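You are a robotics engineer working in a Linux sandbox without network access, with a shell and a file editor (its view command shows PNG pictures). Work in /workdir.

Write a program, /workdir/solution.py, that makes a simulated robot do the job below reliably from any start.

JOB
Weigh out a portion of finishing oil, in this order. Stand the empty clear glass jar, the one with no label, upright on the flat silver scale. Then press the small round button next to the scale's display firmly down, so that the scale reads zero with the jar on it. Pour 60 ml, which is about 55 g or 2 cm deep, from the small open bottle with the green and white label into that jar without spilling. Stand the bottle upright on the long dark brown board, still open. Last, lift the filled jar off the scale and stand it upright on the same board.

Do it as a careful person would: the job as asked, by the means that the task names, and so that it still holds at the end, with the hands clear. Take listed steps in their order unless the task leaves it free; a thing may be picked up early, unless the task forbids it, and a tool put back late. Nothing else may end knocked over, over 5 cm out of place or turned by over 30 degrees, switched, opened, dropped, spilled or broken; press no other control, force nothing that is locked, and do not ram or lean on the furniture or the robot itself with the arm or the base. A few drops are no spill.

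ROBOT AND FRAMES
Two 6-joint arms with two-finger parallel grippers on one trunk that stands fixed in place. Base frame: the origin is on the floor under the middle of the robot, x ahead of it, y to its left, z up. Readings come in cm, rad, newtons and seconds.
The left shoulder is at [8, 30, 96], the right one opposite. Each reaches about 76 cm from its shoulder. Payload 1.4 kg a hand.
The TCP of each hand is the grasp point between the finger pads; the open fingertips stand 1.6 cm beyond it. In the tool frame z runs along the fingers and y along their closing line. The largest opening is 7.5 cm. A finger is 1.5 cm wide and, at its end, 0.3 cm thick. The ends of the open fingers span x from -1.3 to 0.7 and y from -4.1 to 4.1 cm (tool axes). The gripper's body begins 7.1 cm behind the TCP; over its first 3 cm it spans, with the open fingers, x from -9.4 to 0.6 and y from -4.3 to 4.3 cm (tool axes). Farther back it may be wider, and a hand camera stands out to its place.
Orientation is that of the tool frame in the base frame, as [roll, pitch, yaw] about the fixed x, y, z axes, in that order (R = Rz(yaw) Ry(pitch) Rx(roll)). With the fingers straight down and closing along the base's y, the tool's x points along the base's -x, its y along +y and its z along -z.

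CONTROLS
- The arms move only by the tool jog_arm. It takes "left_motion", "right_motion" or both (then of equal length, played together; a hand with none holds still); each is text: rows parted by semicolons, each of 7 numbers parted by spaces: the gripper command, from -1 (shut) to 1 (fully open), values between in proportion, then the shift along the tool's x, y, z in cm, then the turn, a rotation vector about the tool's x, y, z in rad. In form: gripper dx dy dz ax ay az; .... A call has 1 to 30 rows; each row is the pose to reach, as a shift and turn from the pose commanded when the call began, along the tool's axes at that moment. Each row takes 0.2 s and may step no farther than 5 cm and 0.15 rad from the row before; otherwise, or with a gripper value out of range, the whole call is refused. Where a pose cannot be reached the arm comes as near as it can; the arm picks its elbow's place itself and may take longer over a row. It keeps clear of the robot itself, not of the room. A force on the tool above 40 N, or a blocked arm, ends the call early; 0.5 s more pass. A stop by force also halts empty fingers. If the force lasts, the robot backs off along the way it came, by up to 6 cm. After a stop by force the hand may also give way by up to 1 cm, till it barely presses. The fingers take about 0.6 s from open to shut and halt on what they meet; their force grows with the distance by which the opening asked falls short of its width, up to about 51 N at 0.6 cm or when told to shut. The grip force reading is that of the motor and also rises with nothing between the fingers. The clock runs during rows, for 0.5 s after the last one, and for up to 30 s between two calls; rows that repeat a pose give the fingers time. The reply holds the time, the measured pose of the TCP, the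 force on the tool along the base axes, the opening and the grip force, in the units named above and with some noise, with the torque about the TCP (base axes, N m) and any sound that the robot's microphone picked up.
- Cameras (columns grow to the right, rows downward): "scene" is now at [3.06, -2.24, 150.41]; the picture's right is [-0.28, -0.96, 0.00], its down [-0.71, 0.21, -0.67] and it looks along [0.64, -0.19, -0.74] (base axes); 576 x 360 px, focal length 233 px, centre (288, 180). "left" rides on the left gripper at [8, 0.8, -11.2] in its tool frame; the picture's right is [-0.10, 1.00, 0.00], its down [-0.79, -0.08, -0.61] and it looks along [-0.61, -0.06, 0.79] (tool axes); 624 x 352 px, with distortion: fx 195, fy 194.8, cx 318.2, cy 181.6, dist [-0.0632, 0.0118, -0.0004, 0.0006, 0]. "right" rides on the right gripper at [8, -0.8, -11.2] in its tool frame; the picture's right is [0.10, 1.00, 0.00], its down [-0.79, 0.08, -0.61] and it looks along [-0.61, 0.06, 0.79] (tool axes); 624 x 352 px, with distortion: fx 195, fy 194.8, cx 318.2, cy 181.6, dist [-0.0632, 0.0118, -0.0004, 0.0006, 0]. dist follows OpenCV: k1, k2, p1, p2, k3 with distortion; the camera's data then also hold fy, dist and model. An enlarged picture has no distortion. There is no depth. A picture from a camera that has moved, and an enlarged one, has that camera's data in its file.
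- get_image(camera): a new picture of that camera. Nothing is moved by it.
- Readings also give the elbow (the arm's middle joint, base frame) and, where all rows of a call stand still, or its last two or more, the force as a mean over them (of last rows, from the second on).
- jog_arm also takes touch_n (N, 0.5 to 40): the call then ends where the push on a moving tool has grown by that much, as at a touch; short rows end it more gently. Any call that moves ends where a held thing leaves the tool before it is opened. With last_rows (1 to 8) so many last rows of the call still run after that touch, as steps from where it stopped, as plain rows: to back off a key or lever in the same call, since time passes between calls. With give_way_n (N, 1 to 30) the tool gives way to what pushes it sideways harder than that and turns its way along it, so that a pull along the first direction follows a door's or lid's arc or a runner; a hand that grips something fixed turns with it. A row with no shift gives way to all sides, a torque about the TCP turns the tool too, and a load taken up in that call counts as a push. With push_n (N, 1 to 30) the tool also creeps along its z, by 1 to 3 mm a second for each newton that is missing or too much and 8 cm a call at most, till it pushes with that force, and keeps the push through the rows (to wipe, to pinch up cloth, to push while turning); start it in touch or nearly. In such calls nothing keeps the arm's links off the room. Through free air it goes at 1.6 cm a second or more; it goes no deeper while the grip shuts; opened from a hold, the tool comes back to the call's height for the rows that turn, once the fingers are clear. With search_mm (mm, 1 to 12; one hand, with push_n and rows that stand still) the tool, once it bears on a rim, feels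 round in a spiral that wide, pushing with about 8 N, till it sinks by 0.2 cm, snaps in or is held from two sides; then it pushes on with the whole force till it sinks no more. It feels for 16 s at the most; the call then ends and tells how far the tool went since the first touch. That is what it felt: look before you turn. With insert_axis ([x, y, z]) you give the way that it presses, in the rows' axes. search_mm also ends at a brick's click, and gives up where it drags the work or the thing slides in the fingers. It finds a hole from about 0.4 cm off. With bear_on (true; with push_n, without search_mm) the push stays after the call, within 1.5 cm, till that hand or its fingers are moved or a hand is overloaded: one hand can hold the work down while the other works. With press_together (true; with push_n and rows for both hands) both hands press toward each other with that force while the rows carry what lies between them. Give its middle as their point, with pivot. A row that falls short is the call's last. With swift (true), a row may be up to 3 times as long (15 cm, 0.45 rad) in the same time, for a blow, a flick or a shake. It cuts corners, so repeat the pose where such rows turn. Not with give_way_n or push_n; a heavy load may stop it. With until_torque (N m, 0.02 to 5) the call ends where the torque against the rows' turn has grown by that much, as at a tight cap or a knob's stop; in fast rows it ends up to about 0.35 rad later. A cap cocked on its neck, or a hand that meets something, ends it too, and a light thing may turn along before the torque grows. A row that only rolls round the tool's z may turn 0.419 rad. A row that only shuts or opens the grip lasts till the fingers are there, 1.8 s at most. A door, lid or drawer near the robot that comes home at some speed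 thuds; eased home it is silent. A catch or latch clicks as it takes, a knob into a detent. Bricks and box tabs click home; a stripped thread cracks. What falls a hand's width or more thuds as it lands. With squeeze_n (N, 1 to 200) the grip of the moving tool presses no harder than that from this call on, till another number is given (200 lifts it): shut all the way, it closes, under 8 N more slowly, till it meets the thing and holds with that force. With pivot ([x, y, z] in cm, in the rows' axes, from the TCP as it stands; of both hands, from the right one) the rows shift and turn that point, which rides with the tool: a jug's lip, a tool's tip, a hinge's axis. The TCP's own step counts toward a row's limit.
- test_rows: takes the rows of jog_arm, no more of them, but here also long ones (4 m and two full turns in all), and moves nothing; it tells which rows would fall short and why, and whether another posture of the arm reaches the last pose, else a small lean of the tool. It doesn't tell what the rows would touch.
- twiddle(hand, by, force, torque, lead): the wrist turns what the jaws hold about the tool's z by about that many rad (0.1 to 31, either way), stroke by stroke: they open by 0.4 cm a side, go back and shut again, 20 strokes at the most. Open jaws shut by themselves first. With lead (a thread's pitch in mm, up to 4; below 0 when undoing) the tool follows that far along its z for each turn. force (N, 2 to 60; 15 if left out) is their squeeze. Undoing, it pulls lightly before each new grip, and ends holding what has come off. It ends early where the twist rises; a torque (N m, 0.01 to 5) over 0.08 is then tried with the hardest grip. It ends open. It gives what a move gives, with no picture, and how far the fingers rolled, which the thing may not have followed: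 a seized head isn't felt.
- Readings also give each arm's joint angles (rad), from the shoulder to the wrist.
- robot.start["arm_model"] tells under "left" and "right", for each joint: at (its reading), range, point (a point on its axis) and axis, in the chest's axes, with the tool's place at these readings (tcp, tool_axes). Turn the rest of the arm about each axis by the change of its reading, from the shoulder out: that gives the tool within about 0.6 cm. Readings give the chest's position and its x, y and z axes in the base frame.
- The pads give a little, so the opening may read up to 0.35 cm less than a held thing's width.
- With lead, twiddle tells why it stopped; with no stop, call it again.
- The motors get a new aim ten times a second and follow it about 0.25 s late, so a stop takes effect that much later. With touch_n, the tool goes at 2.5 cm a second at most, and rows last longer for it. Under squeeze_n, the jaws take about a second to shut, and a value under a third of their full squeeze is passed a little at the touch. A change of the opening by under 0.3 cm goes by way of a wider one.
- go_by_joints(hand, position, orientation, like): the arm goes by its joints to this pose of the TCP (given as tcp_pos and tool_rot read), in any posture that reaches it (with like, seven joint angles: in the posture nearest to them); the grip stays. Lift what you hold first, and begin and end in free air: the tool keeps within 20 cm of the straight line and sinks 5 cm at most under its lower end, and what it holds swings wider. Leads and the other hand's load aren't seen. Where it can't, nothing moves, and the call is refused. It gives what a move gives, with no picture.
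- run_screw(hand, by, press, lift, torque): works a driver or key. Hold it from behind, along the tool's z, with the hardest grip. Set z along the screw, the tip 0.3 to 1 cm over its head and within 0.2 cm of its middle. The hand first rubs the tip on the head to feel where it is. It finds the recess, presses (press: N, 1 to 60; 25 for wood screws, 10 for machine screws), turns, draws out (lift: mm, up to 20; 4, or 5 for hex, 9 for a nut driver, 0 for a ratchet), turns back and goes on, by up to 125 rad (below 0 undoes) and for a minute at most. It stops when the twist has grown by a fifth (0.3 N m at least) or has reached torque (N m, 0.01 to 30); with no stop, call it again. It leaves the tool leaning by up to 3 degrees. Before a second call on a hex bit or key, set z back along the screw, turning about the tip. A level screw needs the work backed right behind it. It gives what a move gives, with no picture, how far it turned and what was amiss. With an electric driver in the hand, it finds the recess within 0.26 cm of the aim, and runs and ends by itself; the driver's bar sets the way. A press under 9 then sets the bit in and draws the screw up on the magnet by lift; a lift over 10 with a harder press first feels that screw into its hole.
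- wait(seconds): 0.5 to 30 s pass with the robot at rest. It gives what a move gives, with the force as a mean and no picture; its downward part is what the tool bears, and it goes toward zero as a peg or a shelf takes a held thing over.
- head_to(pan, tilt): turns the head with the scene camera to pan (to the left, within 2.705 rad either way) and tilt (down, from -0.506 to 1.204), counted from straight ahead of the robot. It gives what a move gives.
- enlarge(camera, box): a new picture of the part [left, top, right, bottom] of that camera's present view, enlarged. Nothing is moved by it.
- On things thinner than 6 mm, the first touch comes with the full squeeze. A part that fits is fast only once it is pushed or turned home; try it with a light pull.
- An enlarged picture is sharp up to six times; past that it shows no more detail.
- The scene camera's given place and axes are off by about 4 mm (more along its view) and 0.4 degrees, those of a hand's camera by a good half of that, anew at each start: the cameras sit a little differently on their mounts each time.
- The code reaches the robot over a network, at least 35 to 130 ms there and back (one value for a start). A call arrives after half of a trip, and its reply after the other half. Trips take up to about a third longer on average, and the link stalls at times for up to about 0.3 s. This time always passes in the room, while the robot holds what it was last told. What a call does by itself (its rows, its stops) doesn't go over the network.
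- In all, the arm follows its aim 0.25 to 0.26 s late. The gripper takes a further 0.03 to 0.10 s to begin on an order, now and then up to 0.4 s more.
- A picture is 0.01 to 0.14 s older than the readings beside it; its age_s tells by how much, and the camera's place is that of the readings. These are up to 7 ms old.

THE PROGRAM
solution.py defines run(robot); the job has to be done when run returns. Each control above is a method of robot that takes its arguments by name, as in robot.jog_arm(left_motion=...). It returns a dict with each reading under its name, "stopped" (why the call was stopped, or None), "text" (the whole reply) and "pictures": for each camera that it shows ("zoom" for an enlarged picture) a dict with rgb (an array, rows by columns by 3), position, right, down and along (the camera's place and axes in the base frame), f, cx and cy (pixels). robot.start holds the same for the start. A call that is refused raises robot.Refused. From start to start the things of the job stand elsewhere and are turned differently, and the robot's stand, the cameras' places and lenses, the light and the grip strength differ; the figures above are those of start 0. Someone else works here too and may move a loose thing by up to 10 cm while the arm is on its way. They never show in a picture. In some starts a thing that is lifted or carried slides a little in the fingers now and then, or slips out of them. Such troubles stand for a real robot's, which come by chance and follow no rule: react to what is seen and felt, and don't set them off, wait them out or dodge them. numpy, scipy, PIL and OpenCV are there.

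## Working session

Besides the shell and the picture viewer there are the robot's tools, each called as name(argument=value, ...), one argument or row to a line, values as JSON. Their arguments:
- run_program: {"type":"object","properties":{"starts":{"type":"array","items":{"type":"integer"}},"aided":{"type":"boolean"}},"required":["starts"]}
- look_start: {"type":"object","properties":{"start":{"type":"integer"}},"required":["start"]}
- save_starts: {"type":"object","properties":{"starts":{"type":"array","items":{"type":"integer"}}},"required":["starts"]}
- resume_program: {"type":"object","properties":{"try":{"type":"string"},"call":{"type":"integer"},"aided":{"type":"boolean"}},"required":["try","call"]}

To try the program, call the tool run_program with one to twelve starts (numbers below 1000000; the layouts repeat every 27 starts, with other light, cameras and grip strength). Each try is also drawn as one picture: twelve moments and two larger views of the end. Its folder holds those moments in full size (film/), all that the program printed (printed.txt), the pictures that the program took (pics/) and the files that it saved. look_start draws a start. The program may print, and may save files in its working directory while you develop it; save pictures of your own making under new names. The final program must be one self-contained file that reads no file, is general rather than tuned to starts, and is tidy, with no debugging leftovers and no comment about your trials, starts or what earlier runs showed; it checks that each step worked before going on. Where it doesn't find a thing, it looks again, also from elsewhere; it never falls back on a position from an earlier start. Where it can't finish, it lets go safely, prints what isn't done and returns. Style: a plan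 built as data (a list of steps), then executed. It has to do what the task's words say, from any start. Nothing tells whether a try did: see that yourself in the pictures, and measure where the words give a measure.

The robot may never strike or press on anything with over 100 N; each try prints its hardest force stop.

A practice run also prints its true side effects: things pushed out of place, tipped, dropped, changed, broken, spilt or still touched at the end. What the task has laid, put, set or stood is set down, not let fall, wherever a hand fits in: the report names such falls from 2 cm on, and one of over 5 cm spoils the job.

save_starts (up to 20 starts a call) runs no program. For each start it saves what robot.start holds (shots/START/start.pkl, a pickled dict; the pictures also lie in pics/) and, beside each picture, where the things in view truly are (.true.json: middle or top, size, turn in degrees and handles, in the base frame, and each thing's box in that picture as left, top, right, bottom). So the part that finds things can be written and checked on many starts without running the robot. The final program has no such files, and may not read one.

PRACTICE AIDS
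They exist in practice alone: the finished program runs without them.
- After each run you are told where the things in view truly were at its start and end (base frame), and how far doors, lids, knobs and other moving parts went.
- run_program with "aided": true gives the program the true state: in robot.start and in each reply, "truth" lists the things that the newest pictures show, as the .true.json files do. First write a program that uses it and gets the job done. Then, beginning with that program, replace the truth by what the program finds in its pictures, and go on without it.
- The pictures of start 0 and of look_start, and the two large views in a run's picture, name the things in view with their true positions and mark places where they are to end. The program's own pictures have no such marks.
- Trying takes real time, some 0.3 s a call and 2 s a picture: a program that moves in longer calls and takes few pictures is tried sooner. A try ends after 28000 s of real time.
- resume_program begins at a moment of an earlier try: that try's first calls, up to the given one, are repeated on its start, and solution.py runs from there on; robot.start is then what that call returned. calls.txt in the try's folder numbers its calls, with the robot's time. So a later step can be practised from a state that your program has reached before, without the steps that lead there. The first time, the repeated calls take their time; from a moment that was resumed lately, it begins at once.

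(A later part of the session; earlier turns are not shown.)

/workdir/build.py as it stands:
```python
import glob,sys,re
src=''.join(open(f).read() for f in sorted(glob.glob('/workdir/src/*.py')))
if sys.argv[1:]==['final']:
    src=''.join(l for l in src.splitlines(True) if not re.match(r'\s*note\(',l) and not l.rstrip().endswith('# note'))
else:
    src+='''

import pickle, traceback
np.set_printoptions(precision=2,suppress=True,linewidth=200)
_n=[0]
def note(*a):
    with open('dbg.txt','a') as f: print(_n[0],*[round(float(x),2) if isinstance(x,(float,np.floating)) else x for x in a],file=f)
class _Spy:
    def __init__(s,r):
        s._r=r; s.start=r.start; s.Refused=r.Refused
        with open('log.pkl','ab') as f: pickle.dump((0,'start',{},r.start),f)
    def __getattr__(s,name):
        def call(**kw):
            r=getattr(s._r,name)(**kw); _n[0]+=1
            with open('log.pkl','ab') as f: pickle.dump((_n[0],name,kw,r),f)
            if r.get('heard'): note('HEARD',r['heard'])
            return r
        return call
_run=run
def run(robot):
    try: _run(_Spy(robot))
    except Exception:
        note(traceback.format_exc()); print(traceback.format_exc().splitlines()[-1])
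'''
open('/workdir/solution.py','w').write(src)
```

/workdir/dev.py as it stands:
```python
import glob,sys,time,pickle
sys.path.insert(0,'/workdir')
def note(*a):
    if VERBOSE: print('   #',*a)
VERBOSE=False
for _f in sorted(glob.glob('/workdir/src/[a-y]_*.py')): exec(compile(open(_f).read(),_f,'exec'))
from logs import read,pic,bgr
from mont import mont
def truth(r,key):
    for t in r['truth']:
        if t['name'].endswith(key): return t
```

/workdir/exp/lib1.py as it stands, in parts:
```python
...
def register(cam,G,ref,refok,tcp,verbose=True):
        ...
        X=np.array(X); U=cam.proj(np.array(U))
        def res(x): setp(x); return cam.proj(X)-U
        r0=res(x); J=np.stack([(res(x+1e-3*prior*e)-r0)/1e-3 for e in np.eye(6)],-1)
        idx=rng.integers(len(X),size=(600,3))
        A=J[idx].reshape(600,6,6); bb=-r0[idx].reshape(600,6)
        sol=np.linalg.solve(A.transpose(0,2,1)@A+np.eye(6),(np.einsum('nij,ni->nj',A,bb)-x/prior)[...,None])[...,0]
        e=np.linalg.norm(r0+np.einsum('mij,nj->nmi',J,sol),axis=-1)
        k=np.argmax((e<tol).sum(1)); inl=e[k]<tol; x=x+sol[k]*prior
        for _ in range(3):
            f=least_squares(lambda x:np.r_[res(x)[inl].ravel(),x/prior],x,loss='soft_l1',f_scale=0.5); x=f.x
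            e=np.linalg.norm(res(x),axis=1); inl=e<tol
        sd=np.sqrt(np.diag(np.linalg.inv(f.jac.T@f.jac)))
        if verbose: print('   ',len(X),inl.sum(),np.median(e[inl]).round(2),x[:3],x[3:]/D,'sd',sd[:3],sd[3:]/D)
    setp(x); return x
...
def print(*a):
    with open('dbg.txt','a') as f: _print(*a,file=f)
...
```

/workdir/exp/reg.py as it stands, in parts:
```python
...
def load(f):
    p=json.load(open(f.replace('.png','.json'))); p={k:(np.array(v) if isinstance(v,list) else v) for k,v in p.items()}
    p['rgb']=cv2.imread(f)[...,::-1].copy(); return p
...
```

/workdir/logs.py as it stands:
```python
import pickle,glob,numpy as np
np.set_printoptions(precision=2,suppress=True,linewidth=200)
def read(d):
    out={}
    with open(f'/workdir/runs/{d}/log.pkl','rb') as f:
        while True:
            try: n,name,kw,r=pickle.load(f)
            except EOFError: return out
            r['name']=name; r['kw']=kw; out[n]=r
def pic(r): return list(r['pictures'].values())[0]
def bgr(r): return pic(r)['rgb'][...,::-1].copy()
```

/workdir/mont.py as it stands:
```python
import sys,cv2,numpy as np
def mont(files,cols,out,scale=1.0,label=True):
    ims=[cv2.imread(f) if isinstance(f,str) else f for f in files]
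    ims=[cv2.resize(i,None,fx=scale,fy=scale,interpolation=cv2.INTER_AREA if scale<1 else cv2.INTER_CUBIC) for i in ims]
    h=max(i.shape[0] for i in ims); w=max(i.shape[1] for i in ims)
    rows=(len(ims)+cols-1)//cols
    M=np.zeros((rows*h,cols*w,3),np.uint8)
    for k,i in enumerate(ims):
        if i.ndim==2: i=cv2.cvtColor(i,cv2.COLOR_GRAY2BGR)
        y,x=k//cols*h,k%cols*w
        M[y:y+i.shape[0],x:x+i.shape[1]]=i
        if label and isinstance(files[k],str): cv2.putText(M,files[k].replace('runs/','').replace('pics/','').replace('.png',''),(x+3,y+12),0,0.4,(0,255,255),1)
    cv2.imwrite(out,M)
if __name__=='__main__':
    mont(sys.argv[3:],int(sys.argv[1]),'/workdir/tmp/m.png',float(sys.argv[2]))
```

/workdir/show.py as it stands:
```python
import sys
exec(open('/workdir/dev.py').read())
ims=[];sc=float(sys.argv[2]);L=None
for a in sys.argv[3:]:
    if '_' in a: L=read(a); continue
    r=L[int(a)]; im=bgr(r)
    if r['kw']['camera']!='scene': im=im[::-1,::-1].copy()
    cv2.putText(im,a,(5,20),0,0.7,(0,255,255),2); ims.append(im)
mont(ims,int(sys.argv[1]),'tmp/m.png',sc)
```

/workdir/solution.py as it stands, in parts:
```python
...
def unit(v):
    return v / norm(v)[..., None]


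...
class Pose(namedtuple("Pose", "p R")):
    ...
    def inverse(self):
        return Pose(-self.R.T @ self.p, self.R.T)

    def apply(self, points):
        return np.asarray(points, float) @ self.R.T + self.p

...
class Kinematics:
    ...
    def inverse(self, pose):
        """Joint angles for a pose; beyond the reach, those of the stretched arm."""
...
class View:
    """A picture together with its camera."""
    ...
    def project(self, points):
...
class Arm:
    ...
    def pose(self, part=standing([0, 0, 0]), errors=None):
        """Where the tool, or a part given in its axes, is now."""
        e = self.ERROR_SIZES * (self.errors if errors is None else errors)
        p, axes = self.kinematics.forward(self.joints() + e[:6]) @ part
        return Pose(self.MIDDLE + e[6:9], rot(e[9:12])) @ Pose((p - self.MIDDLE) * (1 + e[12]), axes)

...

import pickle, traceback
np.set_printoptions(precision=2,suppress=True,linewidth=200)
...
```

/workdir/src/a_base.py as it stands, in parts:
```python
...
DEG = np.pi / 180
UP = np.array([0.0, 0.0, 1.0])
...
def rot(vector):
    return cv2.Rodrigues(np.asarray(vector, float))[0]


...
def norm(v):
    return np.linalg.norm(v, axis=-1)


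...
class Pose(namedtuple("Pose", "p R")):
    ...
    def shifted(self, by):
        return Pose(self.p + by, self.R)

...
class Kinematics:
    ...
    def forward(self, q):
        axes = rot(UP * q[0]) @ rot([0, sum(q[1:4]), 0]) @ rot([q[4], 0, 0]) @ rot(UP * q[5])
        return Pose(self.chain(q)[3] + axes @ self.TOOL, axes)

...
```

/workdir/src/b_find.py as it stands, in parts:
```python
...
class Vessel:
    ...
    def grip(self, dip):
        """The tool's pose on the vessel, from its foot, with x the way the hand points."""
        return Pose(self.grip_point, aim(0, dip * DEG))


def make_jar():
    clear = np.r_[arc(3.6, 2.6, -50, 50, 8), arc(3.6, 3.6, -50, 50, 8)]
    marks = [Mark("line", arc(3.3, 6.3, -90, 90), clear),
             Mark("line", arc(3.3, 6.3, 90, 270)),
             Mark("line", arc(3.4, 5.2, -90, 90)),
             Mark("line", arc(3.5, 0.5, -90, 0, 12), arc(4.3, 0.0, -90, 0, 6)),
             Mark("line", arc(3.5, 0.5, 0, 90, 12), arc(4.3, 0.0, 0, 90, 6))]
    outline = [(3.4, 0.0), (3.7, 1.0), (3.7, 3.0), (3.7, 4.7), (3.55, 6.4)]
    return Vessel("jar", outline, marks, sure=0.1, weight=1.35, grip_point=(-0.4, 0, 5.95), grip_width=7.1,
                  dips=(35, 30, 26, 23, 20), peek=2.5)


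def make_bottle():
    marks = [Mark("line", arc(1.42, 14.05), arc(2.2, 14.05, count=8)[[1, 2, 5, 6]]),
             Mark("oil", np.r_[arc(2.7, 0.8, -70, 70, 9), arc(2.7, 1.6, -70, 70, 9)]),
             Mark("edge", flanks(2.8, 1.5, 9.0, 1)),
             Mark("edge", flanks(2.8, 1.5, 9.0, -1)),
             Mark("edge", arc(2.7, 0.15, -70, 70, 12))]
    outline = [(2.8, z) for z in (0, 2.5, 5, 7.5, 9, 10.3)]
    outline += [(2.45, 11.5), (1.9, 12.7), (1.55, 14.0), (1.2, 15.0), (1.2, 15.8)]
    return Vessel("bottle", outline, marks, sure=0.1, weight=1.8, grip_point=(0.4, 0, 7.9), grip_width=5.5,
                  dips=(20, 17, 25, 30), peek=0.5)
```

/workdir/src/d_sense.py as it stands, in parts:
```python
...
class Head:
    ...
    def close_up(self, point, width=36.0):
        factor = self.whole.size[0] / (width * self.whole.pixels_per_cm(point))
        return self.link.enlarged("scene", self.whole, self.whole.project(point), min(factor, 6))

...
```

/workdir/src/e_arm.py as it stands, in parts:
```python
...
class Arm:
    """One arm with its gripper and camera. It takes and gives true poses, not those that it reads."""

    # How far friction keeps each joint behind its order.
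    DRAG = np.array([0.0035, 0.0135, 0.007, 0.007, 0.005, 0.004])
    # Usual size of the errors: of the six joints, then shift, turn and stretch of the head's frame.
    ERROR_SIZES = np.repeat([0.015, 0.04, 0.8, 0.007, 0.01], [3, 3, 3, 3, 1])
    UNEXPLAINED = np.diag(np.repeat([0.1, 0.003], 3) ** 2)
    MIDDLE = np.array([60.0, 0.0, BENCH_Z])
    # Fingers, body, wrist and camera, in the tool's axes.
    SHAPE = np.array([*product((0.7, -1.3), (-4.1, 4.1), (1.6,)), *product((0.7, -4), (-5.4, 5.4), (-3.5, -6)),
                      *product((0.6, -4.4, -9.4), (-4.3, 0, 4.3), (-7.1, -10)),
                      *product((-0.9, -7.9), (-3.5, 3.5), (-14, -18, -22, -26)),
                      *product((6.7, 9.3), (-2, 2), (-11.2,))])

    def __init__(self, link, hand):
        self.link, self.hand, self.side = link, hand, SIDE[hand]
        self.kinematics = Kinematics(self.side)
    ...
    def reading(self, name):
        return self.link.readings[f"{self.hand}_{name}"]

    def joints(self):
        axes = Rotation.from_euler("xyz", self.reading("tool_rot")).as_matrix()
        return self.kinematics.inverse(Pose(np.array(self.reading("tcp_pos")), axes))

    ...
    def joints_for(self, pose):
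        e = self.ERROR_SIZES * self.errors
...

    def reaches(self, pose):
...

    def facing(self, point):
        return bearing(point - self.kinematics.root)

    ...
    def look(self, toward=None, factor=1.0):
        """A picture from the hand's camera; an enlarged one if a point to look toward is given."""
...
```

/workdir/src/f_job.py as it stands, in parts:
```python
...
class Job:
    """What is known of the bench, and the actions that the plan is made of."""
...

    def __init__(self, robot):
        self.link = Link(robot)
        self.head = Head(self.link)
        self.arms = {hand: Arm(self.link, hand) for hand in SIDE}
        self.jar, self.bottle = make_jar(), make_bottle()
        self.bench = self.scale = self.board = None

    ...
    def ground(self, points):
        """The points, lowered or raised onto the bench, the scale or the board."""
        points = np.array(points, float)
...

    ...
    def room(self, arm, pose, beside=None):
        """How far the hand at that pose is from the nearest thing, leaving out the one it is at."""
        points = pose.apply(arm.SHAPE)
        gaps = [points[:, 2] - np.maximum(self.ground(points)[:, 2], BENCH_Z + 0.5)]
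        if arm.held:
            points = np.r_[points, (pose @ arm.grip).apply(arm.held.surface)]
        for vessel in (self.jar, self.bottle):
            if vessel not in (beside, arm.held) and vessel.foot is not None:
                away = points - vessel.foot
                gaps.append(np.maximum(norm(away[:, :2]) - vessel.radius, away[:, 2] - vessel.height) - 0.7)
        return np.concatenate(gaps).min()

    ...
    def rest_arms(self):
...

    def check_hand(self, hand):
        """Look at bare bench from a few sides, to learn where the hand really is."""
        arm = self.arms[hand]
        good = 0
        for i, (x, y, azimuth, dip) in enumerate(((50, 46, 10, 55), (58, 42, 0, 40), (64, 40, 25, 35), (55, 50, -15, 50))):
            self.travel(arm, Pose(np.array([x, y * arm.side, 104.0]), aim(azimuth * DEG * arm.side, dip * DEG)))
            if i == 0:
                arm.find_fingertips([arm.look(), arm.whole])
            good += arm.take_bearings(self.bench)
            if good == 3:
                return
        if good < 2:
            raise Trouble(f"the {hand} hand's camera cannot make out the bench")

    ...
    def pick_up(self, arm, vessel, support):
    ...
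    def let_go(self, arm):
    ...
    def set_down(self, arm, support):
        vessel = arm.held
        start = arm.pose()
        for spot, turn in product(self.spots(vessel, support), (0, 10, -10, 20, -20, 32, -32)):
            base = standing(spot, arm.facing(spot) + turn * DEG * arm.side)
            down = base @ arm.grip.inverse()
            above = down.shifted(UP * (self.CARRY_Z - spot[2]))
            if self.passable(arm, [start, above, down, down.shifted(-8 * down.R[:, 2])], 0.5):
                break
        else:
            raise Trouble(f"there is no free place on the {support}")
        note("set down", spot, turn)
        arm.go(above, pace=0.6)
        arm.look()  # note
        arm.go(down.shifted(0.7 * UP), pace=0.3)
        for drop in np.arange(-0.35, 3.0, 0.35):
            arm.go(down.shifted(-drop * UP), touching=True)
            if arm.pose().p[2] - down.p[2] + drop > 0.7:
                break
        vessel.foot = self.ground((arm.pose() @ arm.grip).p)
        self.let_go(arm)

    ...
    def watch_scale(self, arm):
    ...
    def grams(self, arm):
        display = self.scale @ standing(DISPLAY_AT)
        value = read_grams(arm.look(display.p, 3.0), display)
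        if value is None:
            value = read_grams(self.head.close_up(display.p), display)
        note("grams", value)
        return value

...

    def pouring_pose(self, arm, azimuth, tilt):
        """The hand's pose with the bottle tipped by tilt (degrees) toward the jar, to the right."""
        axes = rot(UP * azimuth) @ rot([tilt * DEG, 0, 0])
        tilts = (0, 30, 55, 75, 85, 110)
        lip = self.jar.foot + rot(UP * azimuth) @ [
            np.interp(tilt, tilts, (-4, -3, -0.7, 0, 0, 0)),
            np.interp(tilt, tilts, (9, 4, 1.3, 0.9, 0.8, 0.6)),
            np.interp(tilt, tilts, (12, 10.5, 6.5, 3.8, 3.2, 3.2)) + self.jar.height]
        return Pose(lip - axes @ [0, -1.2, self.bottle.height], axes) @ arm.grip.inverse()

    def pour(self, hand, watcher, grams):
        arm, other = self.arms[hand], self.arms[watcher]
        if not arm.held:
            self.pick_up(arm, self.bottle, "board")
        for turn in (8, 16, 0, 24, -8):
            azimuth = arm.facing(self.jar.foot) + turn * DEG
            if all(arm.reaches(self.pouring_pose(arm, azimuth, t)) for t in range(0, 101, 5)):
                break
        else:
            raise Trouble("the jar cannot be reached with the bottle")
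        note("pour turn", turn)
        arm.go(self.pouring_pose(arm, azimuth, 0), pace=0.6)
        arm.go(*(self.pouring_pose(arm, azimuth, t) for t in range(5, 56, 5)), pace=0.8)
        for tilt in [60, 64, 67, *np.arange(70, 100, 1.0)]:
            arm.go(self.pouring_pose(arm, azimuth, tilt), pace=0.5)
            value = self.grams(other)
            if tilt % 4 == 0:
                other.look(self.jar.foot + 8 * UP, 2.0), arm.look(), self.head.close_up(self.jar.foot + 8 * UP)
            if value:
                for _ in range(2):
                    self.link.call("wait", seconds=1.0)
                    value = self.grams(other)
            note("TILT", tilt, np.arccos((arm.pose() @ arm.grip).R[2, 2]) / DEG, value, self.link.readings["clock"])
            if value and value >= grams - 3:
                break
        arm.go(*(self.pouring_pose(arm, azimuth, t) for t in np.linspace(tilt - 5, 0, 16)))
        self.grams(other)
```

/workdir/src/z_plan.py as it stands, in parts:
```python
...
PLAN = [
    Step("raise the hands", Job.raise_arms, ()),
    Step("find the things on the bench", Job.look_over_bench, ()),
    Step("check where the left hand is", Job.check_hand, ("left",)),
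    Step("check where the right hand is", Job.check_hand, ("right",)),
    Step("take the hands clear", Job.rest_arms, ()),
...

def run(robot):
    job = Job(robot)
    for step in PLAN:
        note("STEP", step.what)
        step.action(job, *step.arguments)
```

View /workdir/tmp/m.png

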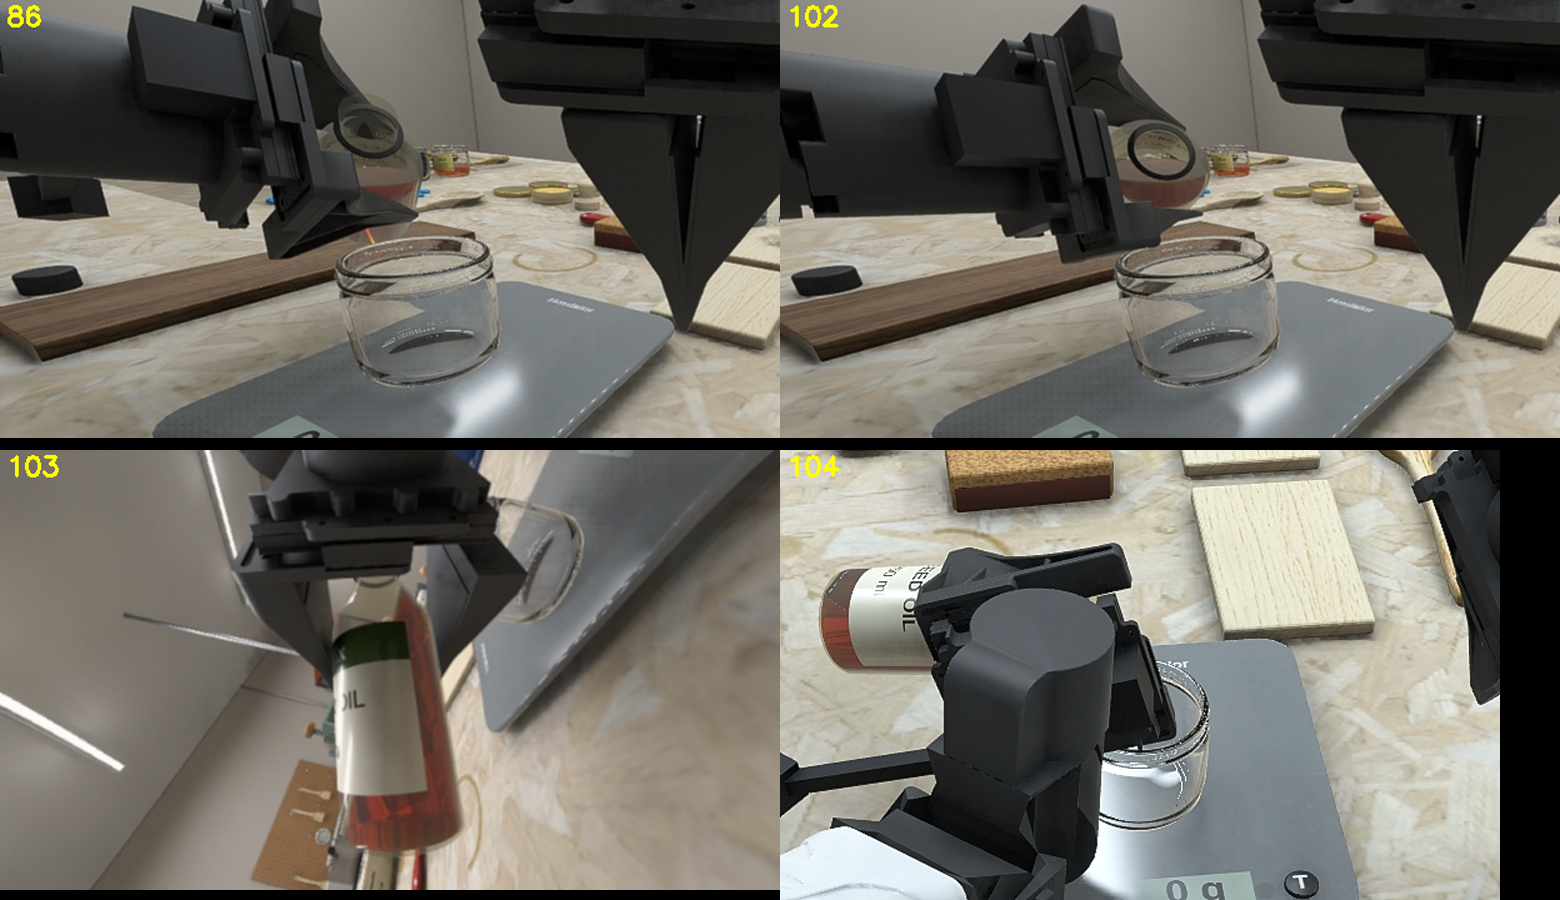

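```bash
cd /workdir && cat > replay.py <<'E'
import pickle,numpy as np,copy,sys
from logs import read
def replay(run):
    """re-run a try's own solution.py on its log; returns log, per-call state"""
    L=read(run); ns={}; src=open(f'/workdir/runs/{run}/solution.py').read()
    exec(src[:src.index('import pickle, traceback')],ns); ns['note']=lambda *a:None; ns['print']=lambda *a:None
    S={}; J=[]; n=[0]
    init=ns['Job'].__init__
    def spy(self,robot): init(self,robot); J.append(self)
    ns['Job'].__init__=spy
    class R:
        start=L[0]
        class Refused(Exception): pass
        def __getattr__(s,name):
            def call(**kw):
                n[0]+=1; j=J[0]
                S[n[0]]=dict(jar=j.jar.foot,bottle=j.bottle.foot,scale=j.scale,board=j.board,**{h:dict(pose=a.pose(),cam=a.pose(a.mount),mount=a.mount,grip=a.grip,held=a.held and a.held.name) for h,a in j.arms.items()})
                assert L[n[0]]['name']==name
                return L[n[0]]
            return call
    try: ns['run'](R())
    except Exception as e: pass
    return L,S,J[0]
E
cat >> dev.py <<'E'
from replay import replay
def viewof(L,S,n):
    v=View(pic(L[n])); c=L[n]['kw']['camera']
    if c!='scene': v.pose=Pose(*S[n][c]['cam'])
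    return v
def overlay(L,S,n,pts,k=2,col=(0,255,0),flip=True):
    v=viewof(L,S,n); im=cv2.resize(bgr(L[n]),None,fx=k,fy=k,interpolation=cv2.INTER_CUBIC)
    for u in v.project(pts): cv2.circle(im,tuple(int(round(x)) for x in np.clip((u+.5)*k-.5,-9999,9999)),1,col,-1)
    return im[::-1,::-1].copy() if flip and L[n]['kw']['camera']!='scene' else im
E
cat > /tmp/a.py <<'E'
exec(open('/workdir/dev.py').read())
L,S,J=replay('008_start0')
def ray(n,x,y):
    v=viewof(L,S,n); u=v.size-1-np.array([x,y])/1.25; d=np.r_[(u-v.centre)/v.focal,1]; T=Pose(*S[n]['left']['pose']).inverse()@v.pose
    return T.p,unit(T.R@d)
def tri(*R):
    A=sum(np.eye(3)-np.outer(d,d) for p,d in R); b=sum((np.eye(3)-np.outer(d,d))@p for p,d in R); return np.linalg.solve(A,b)
def atx(r,x): return r[0]+r[1]*(x-r[0][0])/r[1][0]
for a,b in (((360,197),(1160-780,243)),((352,160),(1152-780,205)),((418,213),(1204-780,213)),((272,259),(1060-780,255)),((315,205),(1105-780,252)),((305,5),(1108-780,10))):
    print(tri(ray(86,*a),ray(102,*b)),atx(ray(102,*b),-8.8),atx(ray(102,*b),0.6))
for p in ((528,577),(233,567),(490,640),(275,630)): print(atx(ray(103,p[0],p[1]-450),0.6))
r=[ (t['name'],t.get('centre')) for t in L[103]['truth'] if 'bottle' in t['name']]; print(r,(Pose(*S[103]['left']['pose'])@Pose(*S[103]['left']['grip'])).apply([0,0,7.9]))
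print([t for t in L[103]['truth'] if 'bottle' in t['name']])
E
python3 /tmp/a.py
```

```text
[-8.74 -5.23 -5.02] [-8.8  -5.23 -5.06] [ 0.6  -4.69 -0.96]
[-8.59 -3.44 -4.93] [-8.8  -3.47 -5.04] [ 0.6  -2.2  -0.94]
[-0.68 -3.03  1.53] [-8.8  -3.96 -2.78] [ 0.6  -2.89  2.25]
[ 3.02 -4.67 -5.39] [-8.8  -5.32 -8.69] [ 0.6  -4.8  -6.09]
[-7.77 -5.32 -6.61] [-8.8  -5.38 -7.22] [ 0.6  -4.9  -4.01]
[-4.72  7.07 -3.53] [-8.8   5.07 -5.06] [ 0.6   9.85 -0.97]
[ 0.6  -5.17 -5.8 ]
[ 0.6   4.87 -6.79]
[ 0.6  -4.94 -2.45]
[ 0.6   4.53 -4.03]
[('linseed oil bottle', [64.4, -0.5, 99.3])] [64.58 -1.   99.16]
[{'name': 'linseed oil bottle', 'centre': [64.4, -0.5, 99.3], 'size': [5.6, 5.6, 15.8], 'yaw': 152.0, 'tilt': 72, 'foot_top_z': [94.1, 104.5]}]
```

```bash
cd /workdir && sed -i 's/^def replay(run):/def replay(run,hook=None):/; s/^    S={}; J=\[\]; n=\[0\]/    S={}; J=[]; n=[0]\n    if hook: hook(ns,n)/' replay.py && cat > exp/drag.py <<'E'
exec(open('/workdir/dev.py').read())
D=[]
def hook(ns,n):
    go=ns['Arm'].go
    def g(self,*p,**k):
        s0=self.sense.copy(); q0=self.joints(); go(self,*p,**k); t=self.joints_for(p[-1])
        if not k.get('touching') and norm(self.kinematics.forward(t).p-self.kinematics.forward(q0).p)<6: D.append((s0,self.sense.copy(),t-q0,self.joints()-t))
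    ns['Arm'].go=g
for r in sys.argv[1:]: replay(r,hook)
s0,s1,d,e=[np.array(x) for x in zip(*D)]
for j in range(6):
    o=[]
    big=np.abs(d[:,j])>0.012
    for nm,k in (('rev small',(s0[:,j]*s1[:,j]<0)&~big),('rev big',(s0[:,j]*s1[:,j]<0)&big),('same small',(s0[:,j]*s1[:,j]>0)&~big),('same big',(s0[:,j]*s1[:,j]>0)&big)):
        v=(e[:,j]*s1[:,j])[k]*1000; o.append(f'{nm} n={len(v)} {v.mean():.1f}+-{v.std():.1f}')
    print(j,' | '.join(o))
E
python3 exp/drag.py 008_start0 2>/dev/null
```

```text
0 rev small n=18 2.4+-1.2 | rev big n=1 1.2+-0.0 | same small n=15 0.7+-1.0 | same big n=1 -0.4+-0.0
1 rev small n=3 -2.9+-4.3 | rev big n=6 0.6+-3.8 | same small n=12 1.1+-1.8 | same big n=14 -0.4+-3.8
2 rev small n=5 3.2+-9.4 | rev big n=8 -1.6+-8.7 | same small n=9 1.6+-3.6 | same big n=13 0.2+-10.7
3 rev small n=6 3.4+-9.9 | rev big n=9 -2.8+-7.4 | same small n=6 2.4+-5.9 | same big n=14 2.6+-12.4
4 rev small n=19 2.6+-3.8 | rev big n=3 4.7+-1.6 | same small n=10 3.6+-2.7 | same big n=3 -0.3+-0.8
5 rev small n=14 0.4+-1.9 | rev big n=2 -6.8+-0.2 | same small n=10 1.7+-2.3 | same big n=9 0.0+-3.5
```

```bash
cd /workdir && python3 - <<'E'
p='/workdir/src/e_arm.py'; s=open(p).read()
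a=s.index("    # Fingers, body, wrist"); b=s.index("    def __init__")
s=s[:a]+'''    # In the tool's axes: the body with wrist and camera, and the corners of a shut finger.
    BODY = np.array([*product((0.6, -4.4, -9.4), (-4.3, 0, 4.3), (-7.1, -10)),
                     *product((-0.9, -7.9), (-3.5, 3.5), (-14, -18, -22, -26)),
                     *product((6.7, 9.3), (-2, 2), (-11.2,))])
    FINGER = np.array([*product((0.7, -1.3), (0.35,), (1.6,)), *product((0.7, -3.5), (1.9,), (-3,)),
                       *product((0.7, -2.5, -5.6, -8.8), (0.7, 2.55), (-5, -7))])

'''+s[b:]
s=s.replace('''    def facing(self''','''    def outline(self):
        half = self.held.grip_width / 2 if self.held else 1.88 * (self.jaws + 1)
        finger = self.FINGER + [0, half, 0]
        return np.r_[self.BODY, finger, finger * [1, -1, 1]]

    def facing(self''')
s=s.replace("[0.0035, 0.0135, 0.007, 0.007, 0.005, 0.004]","[0.0025, 0.013, 0.006, 0.006, 0.0035, 0.0035]")
open(p,'w').write(s)
p='/workdir/src/f_job.py'; s=open(p).read()
s=s.replace("arm.SHAPE","arm.outline()")
a=s.index("    def pouring_pose"); b=s.index("    def pour(")
s=s[:a]+'''    def pouring_pose(self, arm, way, tilt):
        """The hand's pose with the bottle tipped by tilt (degrees) to the right, its lip low over the jar.

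        way tells how far the hand points left of the jar, and how far it is rolled up round the bottle.
        """
        level = rot(UP * (arm.facing(self.jar.foot) + way[0] * DEG))
        tipped = level @ rot([tilt * DEG, 0, 0])
        tilts = (0, 30, 55, 75, 95)
        lip = self.jar.foot + level @ [np.interp(tilt, tilts, (-4, -3, -0.7, 0, 0)),
                                       np.interp(tilt, tilts, (11, 5.5, 1.3, 0.7, 0.5)), self.jar.height + 2.2]
        roll = np.interp(tilt, (15, 70), (0, way[1])) * DEG
        bottle = Pose(lip - tipped @ [0, -1.2, self.bottle.height], tipped @ rot(-UP * roll))
        hand = bottle @ arm.grip.inverse()
        points = np.r_[bottle.apply(self.bottle.surface), hand.apply(arm.outline())] - self.jar.foot
        floor = np.interp(norm(points[:, :2]), (4.7, 7.0), (self.jar.height + 1.3, 2.2))
        return hand.shifted(UP * max(0, np.max(floor - points[:, 2])))

'''+s[b:]
open(p,'w').write(s)
E
cat > /tmp/a.py <<'E'
exec(open('/workdir/dev.py').read())
class R: start=pickle.load(open('shots/0/start.pkl','rb'))
J=Job(R); a=J.arms['left']; a.held=J.bottle; a.grip=J.bottle.grip(20).inverse()
J.jar.foot=np.array([6+60,30,89.8])
for ph in (0,15,25,35,45,55):
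    print(ph,np.array([((J.pouring_pose(a,(0,ph),t)@a.grip).apply([0,0,15.8])[2]-1.2*np.sin(t*DEG)-96.2) for t in (0,15,30,45,55,65,70,75,80,85,90,100)]))
for r in (56,60,63,66.5,68,70,71.5):
    J.jar.foot=np.array([6+r,30,89.8])
    print(r,{ph:[t for t in (-24,-16,-8,0,8,16) if all(a.reaches(J.pouring_pose(a,(t,ph),x)) for x in range(0,96,5))] for ph in (0,15,25,35,45,55)})
E
python3 /tmp/a.py
```

```text
0 [11.6  11.46 10.26  8.07  6.86  6.64  6.38  6.01  5.5   5.47  5.4   5.82]
15 [11.6  11.46 10.27  8.1   6.17  5.56  5.32  5.1   4.85  4.69  4.89  5.19]
25 [11.6  11.46 10.28  8.1   6.16  5.19  4.87  4.64  4.03  4.17  4.36  4.67]
35 [11.6  11.46 10.28  8.09  6.15  4.25  3.94  3.62  3.3   3.51  3.7   4.03]
45 [11.6  11.46 10.28  8.08  6.17  4.23  3.9   3.57  3.23  2.63  2.45  2.97]
55 [11.6  11.46 10.28  8.1   6.16  4.24  3.94  3.62  3.28  2.74  2.2   2.2 ]
56 {0: [-24, -16, -8, 0, 8, 16], 15: [-24, -16, -8, 0, 8, 16], 25: [-24, -16, -8, 0, 8, 16], 35: [-24, -16, -8, 0, 8, 16], 45: [-24, -16, -8, 0, 8, 16], 55: [-24, -16, -8, 0, 8, 16]}
60 {0: [-24, -16, -8, 0, 8, 16], 15: [-24, -16, -8, 0, 8, 16], 25: [-24, -16, -8, 0, 8, 16], 35: [-24, -16, -8, 0, 8, 16], 45: [-24, -16, -8, 0, 8, 16], 55: []}
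63 {0: [-24, -16, -8, 0, 8, 16], 15: [-24, -16, -8, 0, 8, 16], 25: [-24, -16, -8, 0, 8, 16], 35: [-24, -16, -8, 0, 8, 16], 45: [0, 8], 55: []}
66.5 {0: [-16, -8, 0, 8, 16], 15: [-16, -8, 0, 8, 16], 25: [-16, -8, 0, 8, 16], 35: [0, 8], 45: [], 55: []}
68 {0: [-16, -8, 0, 8, 16], 15: [-16, -8, 0, 8, 16], 25: [-16, -8, 0, 8, 16], 35: [], 45: [], 55: []}
70 {0: [-8, 0, 8, 16], 15: [-8, 0, 8, 16], 25: [], 35: [], 45: [], 55: []}
71.5 {0: [0, 8, 16], 15: [0], 25: [], 35: [], 45: [], 55: []}
```

```bash
cd /workdir && python3 - <<'E'
p='/workdir/src/f_job.py'; s=open(p).read()
s=s.replace('''        for turn in (8, 16, 0, 24, -8):
            azimuth = arm.facing(self.jar.foot) + turn * DEG
            if all(arm.reaches(self.pouring_pose(arm, azimuth, t)) for t in range(0, 101, 5)):''','''        for roll in (40, 35, 30, 25, 20, 15, 8, 0):
            if all(arm.reaches(self.pouring_pose(arm, roll, t)) for t in range(0, 96, 5)):''')
s=s.replace("self.pouring_pose(arm, azimuth,","self.pouring_pose(arm, roll,").replace('note("pour turn", turn)','note("pour roll", roll)')
s=s.replace("def pouring_pose(self, arm, way, tilt)","def pouring_pose(self, arm, roll, tilt)").replace("way[0] * DEG","4 * DEG").replace("(0, way[1])","(0, roll)")
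s=s.replace("way tells how far the hand points left of the jar, and how far it is rolled up round the bottle.","roll (degrees) raises the wrist round the bottle's axis, which keeps the fingers off the jar.")
s=s.replace("if tilt % 4 == 0:","if tilt % 4 == 0 and tilt > 70 or value:").replace("for _ in range(2):\n                    self.link.call(\"wait\"","for _ in range(3):\n                    self.link.call(\"wait\"")
s=s.replace('note("grams", value)','note("grams", value, self.link.readings["clock"])')
open(p,'w').write(s)
E
python3 build.py; cat > d.sh <<'E'
#!/bin/bash
# d.sh run [regex]
grep -v -E "^[0-9]+ (g|digit|None|click)( |$)" runs/$1/dbg.txt | grep -E "${2:-.}" | sed -E 's/ +/ /g; s/ F \[.*//' | cut -c1-170
E
chmod +x d.sh
```

```text
(no output)
```

run_program(
  starts=[0],
  aided=true,
)

```text
start 0: the program ran to its end; ended at 63 s after 40 calls; force stops 0; side effects: spare jar was dragged, not carried; picture: runs/009_start0/film.png
truly, at the start (base frame, cm): clean spare jar middle [64.3, -29.3, 91.2], turned 15.0 degrees; bench scale pan top [63.3, -11.0, 89.8], turned -90.0 degrees; bench scale tare button middle [52.9, -16.5, 89.9], slid to -0.0 (shut 0.0, open 0.2); linseed oil bottle middle [69.2, 4.5, 95.9], turned 156.0 degrees; walnut board middle [67.0, 18.0, 88.6], turned 0.0 degrees; lid middle [55.0, 29.0, 88.8], turned -90.0 degrees; bench scale middle [61.5, -11.0, 88.9], turned -90.0 degrees; scoop drawer middle [66.6, 29.8, 72.3], slid to 0.0 (shut 0.0, open 33.0); abrasives drawer middle [66.6, -17.7, 72.3], slid to 0.0 (shut 0.0, open 33.0); wax drawer middle [66.6, -57.7, 72.3], slid to 0.0 (shut 0.0, open 33.0); bare ash butter board middle [81.5, -20.5, 88.6], turned 0.0 degrees; vice screw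 bar middle [41.5, -75.0, 92.6], turned to 0.0 degrees (shut 0.0, open 200.0)
truly, at the end (base frame, cm): clean spare jar middle [62.8, -38.0, 91.2], turned 14.0 degrees; bench scale pan top [63.3, -11.0, 89.8], turned -90.0 degrees; bench scale tare button middle [52.9, -16.5, 89.9], slid to -0.0 (shut 0.0, open 0.2); linseed oil bottle middle [69.2, 4.5, 95.9], turned 156.0 degrees; walnut board middle [67.0, 18.0, 88.6], turned 0.0 degrees; bench scale middle [61.5, -11.0, 88.9], turned -90.0 degrees; bare ash butter board middle [81.5, -20.5, 88.6], turned 0.0 degrees; abrasives drawer middle [66.6, -17.7, 72.3], slid to 0.0 (shut 0.0, open 33.0); finished stirring paddle middle [88.0, -32.1, 88.6], turned 0.0 degrees; lid middle [55.0, 29.0, 88.8], turned -90.0 degrees; finished pan turner middle [88.0, -39.0, 88.6], turned -1.0 degrees; wax drawer middle [66.6, -57.7, 72.3], slid to 0.0 (shut 0.0, open 33.0)
truly, parts that move: bench scale tare button slides from 0 (shut) to 2 (open) mm: -0 at the start, -0 to -0 on the way, -0 at the end; scoop drawer slides from 0 (shut) to 330 (open) mm: 0 at the start, 0 to 0 on the way, 0 at the end; abrasives drawer slides from 0 (shut) to 330 (open) mm: 0 at the start, 0 to 0 on the way, 0 at the end; wax drawer slides from 0 (shut) to 330 (open) mm: 0 at the start, 0 to 0 on the way, 0 at the end; vice screw bar turns from 0 (shut) to 200 (open) degrees: 0 at the start, 0 to 0 on the way, 0 at the end; vice jaw slides from 0 (shut) to 80 (open) mm: 0 at the start, 0 to 0 on the way, 0 at the end; spoon drawer slides from 0 (shut) to 330 (open) mm: 0 at the start, 0 to 0 on the way, 0 at the end
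<run_path>.Trouble: the fingers missed the jar
```

```bash
cd /workdir; bash d.sh 009_start0 "TILT|grams|roll|search|stands|Err|Trou" | tail -62
```

```text
11 search jar [ 64.27 -29.18 88. ] 0.44
11 search bottle [69.1 4.3 88. ] 0.49
28 search jar [ 64.27 -29.15 88. ] 0.46
31 search jar [ 63.55 -28.85 88. ] 0.11
34 search jar [ 63.61 -28.82 88. ] 0.17
 raise Trouble(f"the fingers missed the {vessel.name}")
<run_path>.Trouble: the fingers missed the jar
```

```bash
cd /workdir && python3 - <<'E'
p='/workdir/src/b_find.py'; s=open(p).read()
s=s.replace("sure=0.1, weight=1.35","sure=0.28, weight=1.35").replace("sure=0.1, weight=1.8","sure=0.33, weight=1.8")
open(p,'w').write(s)
p='/workdir/src/f_job.py'; s=open(p).read()
s=s.replace('''            self.pick_up(arm, self.bottle, "board")
''','''            self.pick_up(arm, self.bottle, "board")
        self.watch_scale(other)
''')
s=s.replace('''    def check_hand(''','''    def recover(self):
        for arm in self.arms.values():
            arm.look()  # note
            if arm.held and abs(arm.reading("gripper_width") - arm.held.grip_width) > 1:
                self.head.close_up(arm.pose().p)  # note
                arm.held.foot = self.ground((arm.pose() @ arm.grip).p)
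                self.let_go(arm)
            elif not arm.held and arm.pose().p[2] < 103:
                pose = arm.pose()
                arm.go(pose.shifted(-9 * pose.R[:, 2]), pace=0.5)
        self.rest_arms()

    def check_hand(''')
open(p,'w').write(s)
p='/workdir/src/z_plan.py'; s=open(p).read()
s=s[:s.index("def run")]+'''def run(robot):
    job = Job(robot)
    for step in PLAN:
        note("STEP", step.what)
        for _ in range(4):
            try:
                step.action(job, *step.arguments)
                break
            except Trouble as trouble:
                note("TROUBLE", trouble)
                job.recover()
        else:
            return
'''
open(p,'w').write(s)
E
python3 build.py
```

```text
(no output)
```

run_program(
  starts=[0],
  aided=true,
)

```text
start 0: the program ran to its end; ended at 263 s after 239 calls; force stops 0; side effects: none; picture: runs/010_start0/film.png
truly, at the start (base frame, cm): clean spare jar middle [64.3, -29.3, 91.2], turned 15.0 degrees; bench scale pan top [63.3, -11.0, 89.8], turned -90.0 degrees; bench scale tare button middle [52.9, -16.5, 89.9], slid to -0.0 (shut 0.0, open 0.2); linseed oil bottle middle [69.2, 4.5, 95.9], turned 156.0 degrees; walnut board middle [67.0, 18.0, 88.6], turned 0.0 degrees; lid middle [55.0, 29.0, 88.8], turned -90.0 degrees; bench scale middle [61.5, -11.0, 88.9], turned -90.0 degrees; scoop drawer middle [66.6, 29.8, 72.3], slid to 0.0 (shut 0.0, open 33.0); abrasives drawer middle [66.6, -17.7, 72.3], slid to 0.0 (shut 0.0, open 33.0); wax drawer middle [66.6, -57.7, 72.3], slid to 0.0 (shut 0.0, open 33.0); bare ash butter board middle [81.5, -20.5, 88.6], turned 0.0 degrees; vice screw bar middle [41.5, -75.0, 92.6], turned to 0.0 degrees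 (shut 0.0, open 200.0)
truly, at the end (base frame, cm): clean spare jar middle [60.4, 17.6, 92.4], turned 60.0 degrees; bench scale pan top [63.3, -11.0, 89.8], turned -90.0 degrees; linseed oil bottle middle [72.6, 17.9, 97.1], turned 167.0 degrees; walnut board middle [67.0, 18.0, 88.6], turned 0.0 degrees; vice screw bar middle [41.5, -75.0, 92.6], turned to 0.0 degrees (shut 0.0, open 200.0); vice jaw middle [49.0, -75.0, 95.0], slid to 0.0 (shut 0.0, open 8.0); lid middle [55.0, 29.0, 88.8], turned -90.0 degrees
truly, parts that move: bench scale tare button slides from 0 (shut) to 2 (open) mm: -0 at the start, -0 to 2 on the way, -0 at the end; scoop drawer slides from 0 (shut) to 330 (open) mm: 0 at the start, 0 to 0 on the way, 0 at the end; abrasives drawer slides from 0 (shut) to 330 (open) mm: 0 at the start, 0 to 0 on the way, 0 at the end; wax drawer slides from 0 (shut) to 330 (open) mm: 0 at the start, 0 to 0 on the way, 0 at the end; vice screw bar turns from 0 (shut) to 200 (open) degrees: 0 at the start, 0 to 0 on the way, 0 at the end; vice jaw slides from 0 (shut) to 80 (open) mm: 0 at the start, 0 to 0 on the way, 0 at the end; spoon drawer slides from 0 (shut) to 330 (open) mm: 0 at the start, 0 to 0 on the way, 0 at the end
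```

```bash
cd /workdir; bash d.sh 010_start0 "TILT|grams [1-9N]|roll|search|stands|Err|TROU" | tail -70
```

```text
11 search jar [ 64.27 -29.18 88. ] 0.44
11 search bottle [69.1 4.3 88. ] 0.49
28 search jar [ 64.27 -29.15 88. ] 0.46
31 search jar [ 64.21 -29.12 88. ] 0.51
34 search jar [ 64.21 -29.18 88. ] 0.5
55 search jar [60.49 -8.81 89.8 ] 0.47
55 stands [60.49 -8.81 89.8 ] [ 0.03 -0.09 0. ]
58 grams 135 83.2
69 search bottle [69.19 4.3 88. ] 0.45
72 search bottle [69.46 3.76 88. ] 0.79
75 search bottle [69.52 3.88 88. ] 0.65
88 pour roll 30
92 TILT 60 59.45 0 131.5
94 TILT 64 64.21 0 133.3
96 TILT 67 67.04 0 134.8
98 TILT 70.0 69.91 0 136.3
100 TILT 71.0 70.98 0 137.5
105 TILT 72.0 72.1 0 138.8
107 TILT 73.0 72.76 0 140.3
109 TILT 74.0 74.33 0 141.6
111 TILT 75.0 75.06 0 142.7
116 TILT 76.0 75.72 0 143.9
118 TILT 77.0 77.02 0 145.4
120 TILT 78.0 78.26 0 146.7
122 TILT 79.0 79.08 0 148.0
127 TILT 80.0 79.98 0 149.2
129 TILT 81.0 81.09 0 150.8
131 TILT 82.0 81.83 0 152.0
133 TILT 83.0 82.83 0 153.3
135 grams 5 154.5
140 grams 10 156.5
142 grams 14 158.2
144 grams 16 159.8
144 TILT 84.0 84.26 16 159.8
146 grams 17 161.1
151 grams 20 163.0
153 grams 21 164.6
155 grams 23 166.3
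155 TILT 85.0 84.76 23 166.3
157 grams 24 167.5
162 grams 30 169.4
164 grams 33 171.1
166 grams 34 172.7
166 TILT 86.0 86.33 34 172.7
168 grams 36 174.0
173 grams 40 175.9
175 grams 42 177.6
177 grams 43 179.2
177 TILT 87.0 87.2 43 179.2
179 grams 44 180.5
184 grams 47 182.4
186 grams 49 184.1
188 grams 50 185.7
188 TILT 88.0 87.91 50 185.7
190 grams 51 187.0
195 grams 56 188.9
197 grams 58 190.5
199 grams 59 192.1
199 TILT 89.0 89.0 59 192.1
201 grams 61 198.6
214 search bottle [72.39 17.53 89.2 ] 0.49
214 stands [72.39 17.53 89.2 ] [-0.39 0.15 0. ]
215 search jar [60.49 -8.84 89.8 ] 0.35
218 search jar [60.58 -9.11 89.8 ] 0.32
221 search jar [60.76 -9.05 89.8 ] 0.31
239 search jar [60.09 17.18 89.2 ] 0.4
239 stands [60.09 17.18 89.2 ] [-0.6 -0.18 0. ]
```

```bash
cd /workdir && python3 show.py 3 0.85 010_start0 136 137 138 158 191 199 214 215 218 221 229 239; bash d.sh 010_start0 | sed -n '/^221/,$p' | cut -c1-110
```

```text
221 search jar [60.76 -9.05 89.8 ] 0.31
221 seen [ 0.34 -0.01 0. ]
222 go left [57.61 -6.8 95.75] off [ 0.09 -0.08 0.08] [-0.32 -0.38 -0.09] w 7.51
223 go left [60.29 -8.72 95.75] off [-0.01 -0.02 0.16] [-0.05 -0.22 0.22] w 7.51
227 go left [60.29 -8.72 97.75] off [-0.33 0.41 -1.07] [ 1.09 1.91 -0.01] w 7.01
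227 set down [60.32 17.46 89.2 ] 0
228 go left [60. 17.56 97.89] off [-0.14 -0.33 -0.47] [-0.72 0.38 -0.38] w 7.01
230 go left [60. 17.56 95.99] off [0.09 0.05 0.05] [-0.19 0.17 0.45] w 7.01
231 go left [60. 17.56 95.64] off [-0.13 -0.19 -0.02] [-0.09 0.16 -0.32] w 7.01
232 go left [60. 17.56 95.29] off [-0.01 0.07 0.15] [ 0.14 -0.18 0.23] w 7.01
233 go left [60. 17.56 94.94] off [ 0.01 -0.08 0.12] [-0.09 -0.37 -0.23] w 7.01
234 go left [60. 17.56 94.59] off [ 0.11 -0.08 0.48] [-0.09 -0.66 -0.13] w 7.01
235 go left [60. 17.56 94.24] off [ 0.24 -0.08 0.82] [-0.2 -1.22 -0.13] w 7.01
237 go left [ 52.69 19.19 101.57] off [ 0.35 -0.11 0.84] [-0.59 -2.69 -0.09] w 7.47
238 go left [ 37. 52. 110.] off [ 0.15 0.02 -0.28] [-0.14 0.56 -0.15] w 7.47
239 search jar [60.09 17.18 89.2 ] 0.4
239 stands [60.09 17.18 89.2 ] [-0.6 -0.18 0. ]
239 STEP take the hands clear
```

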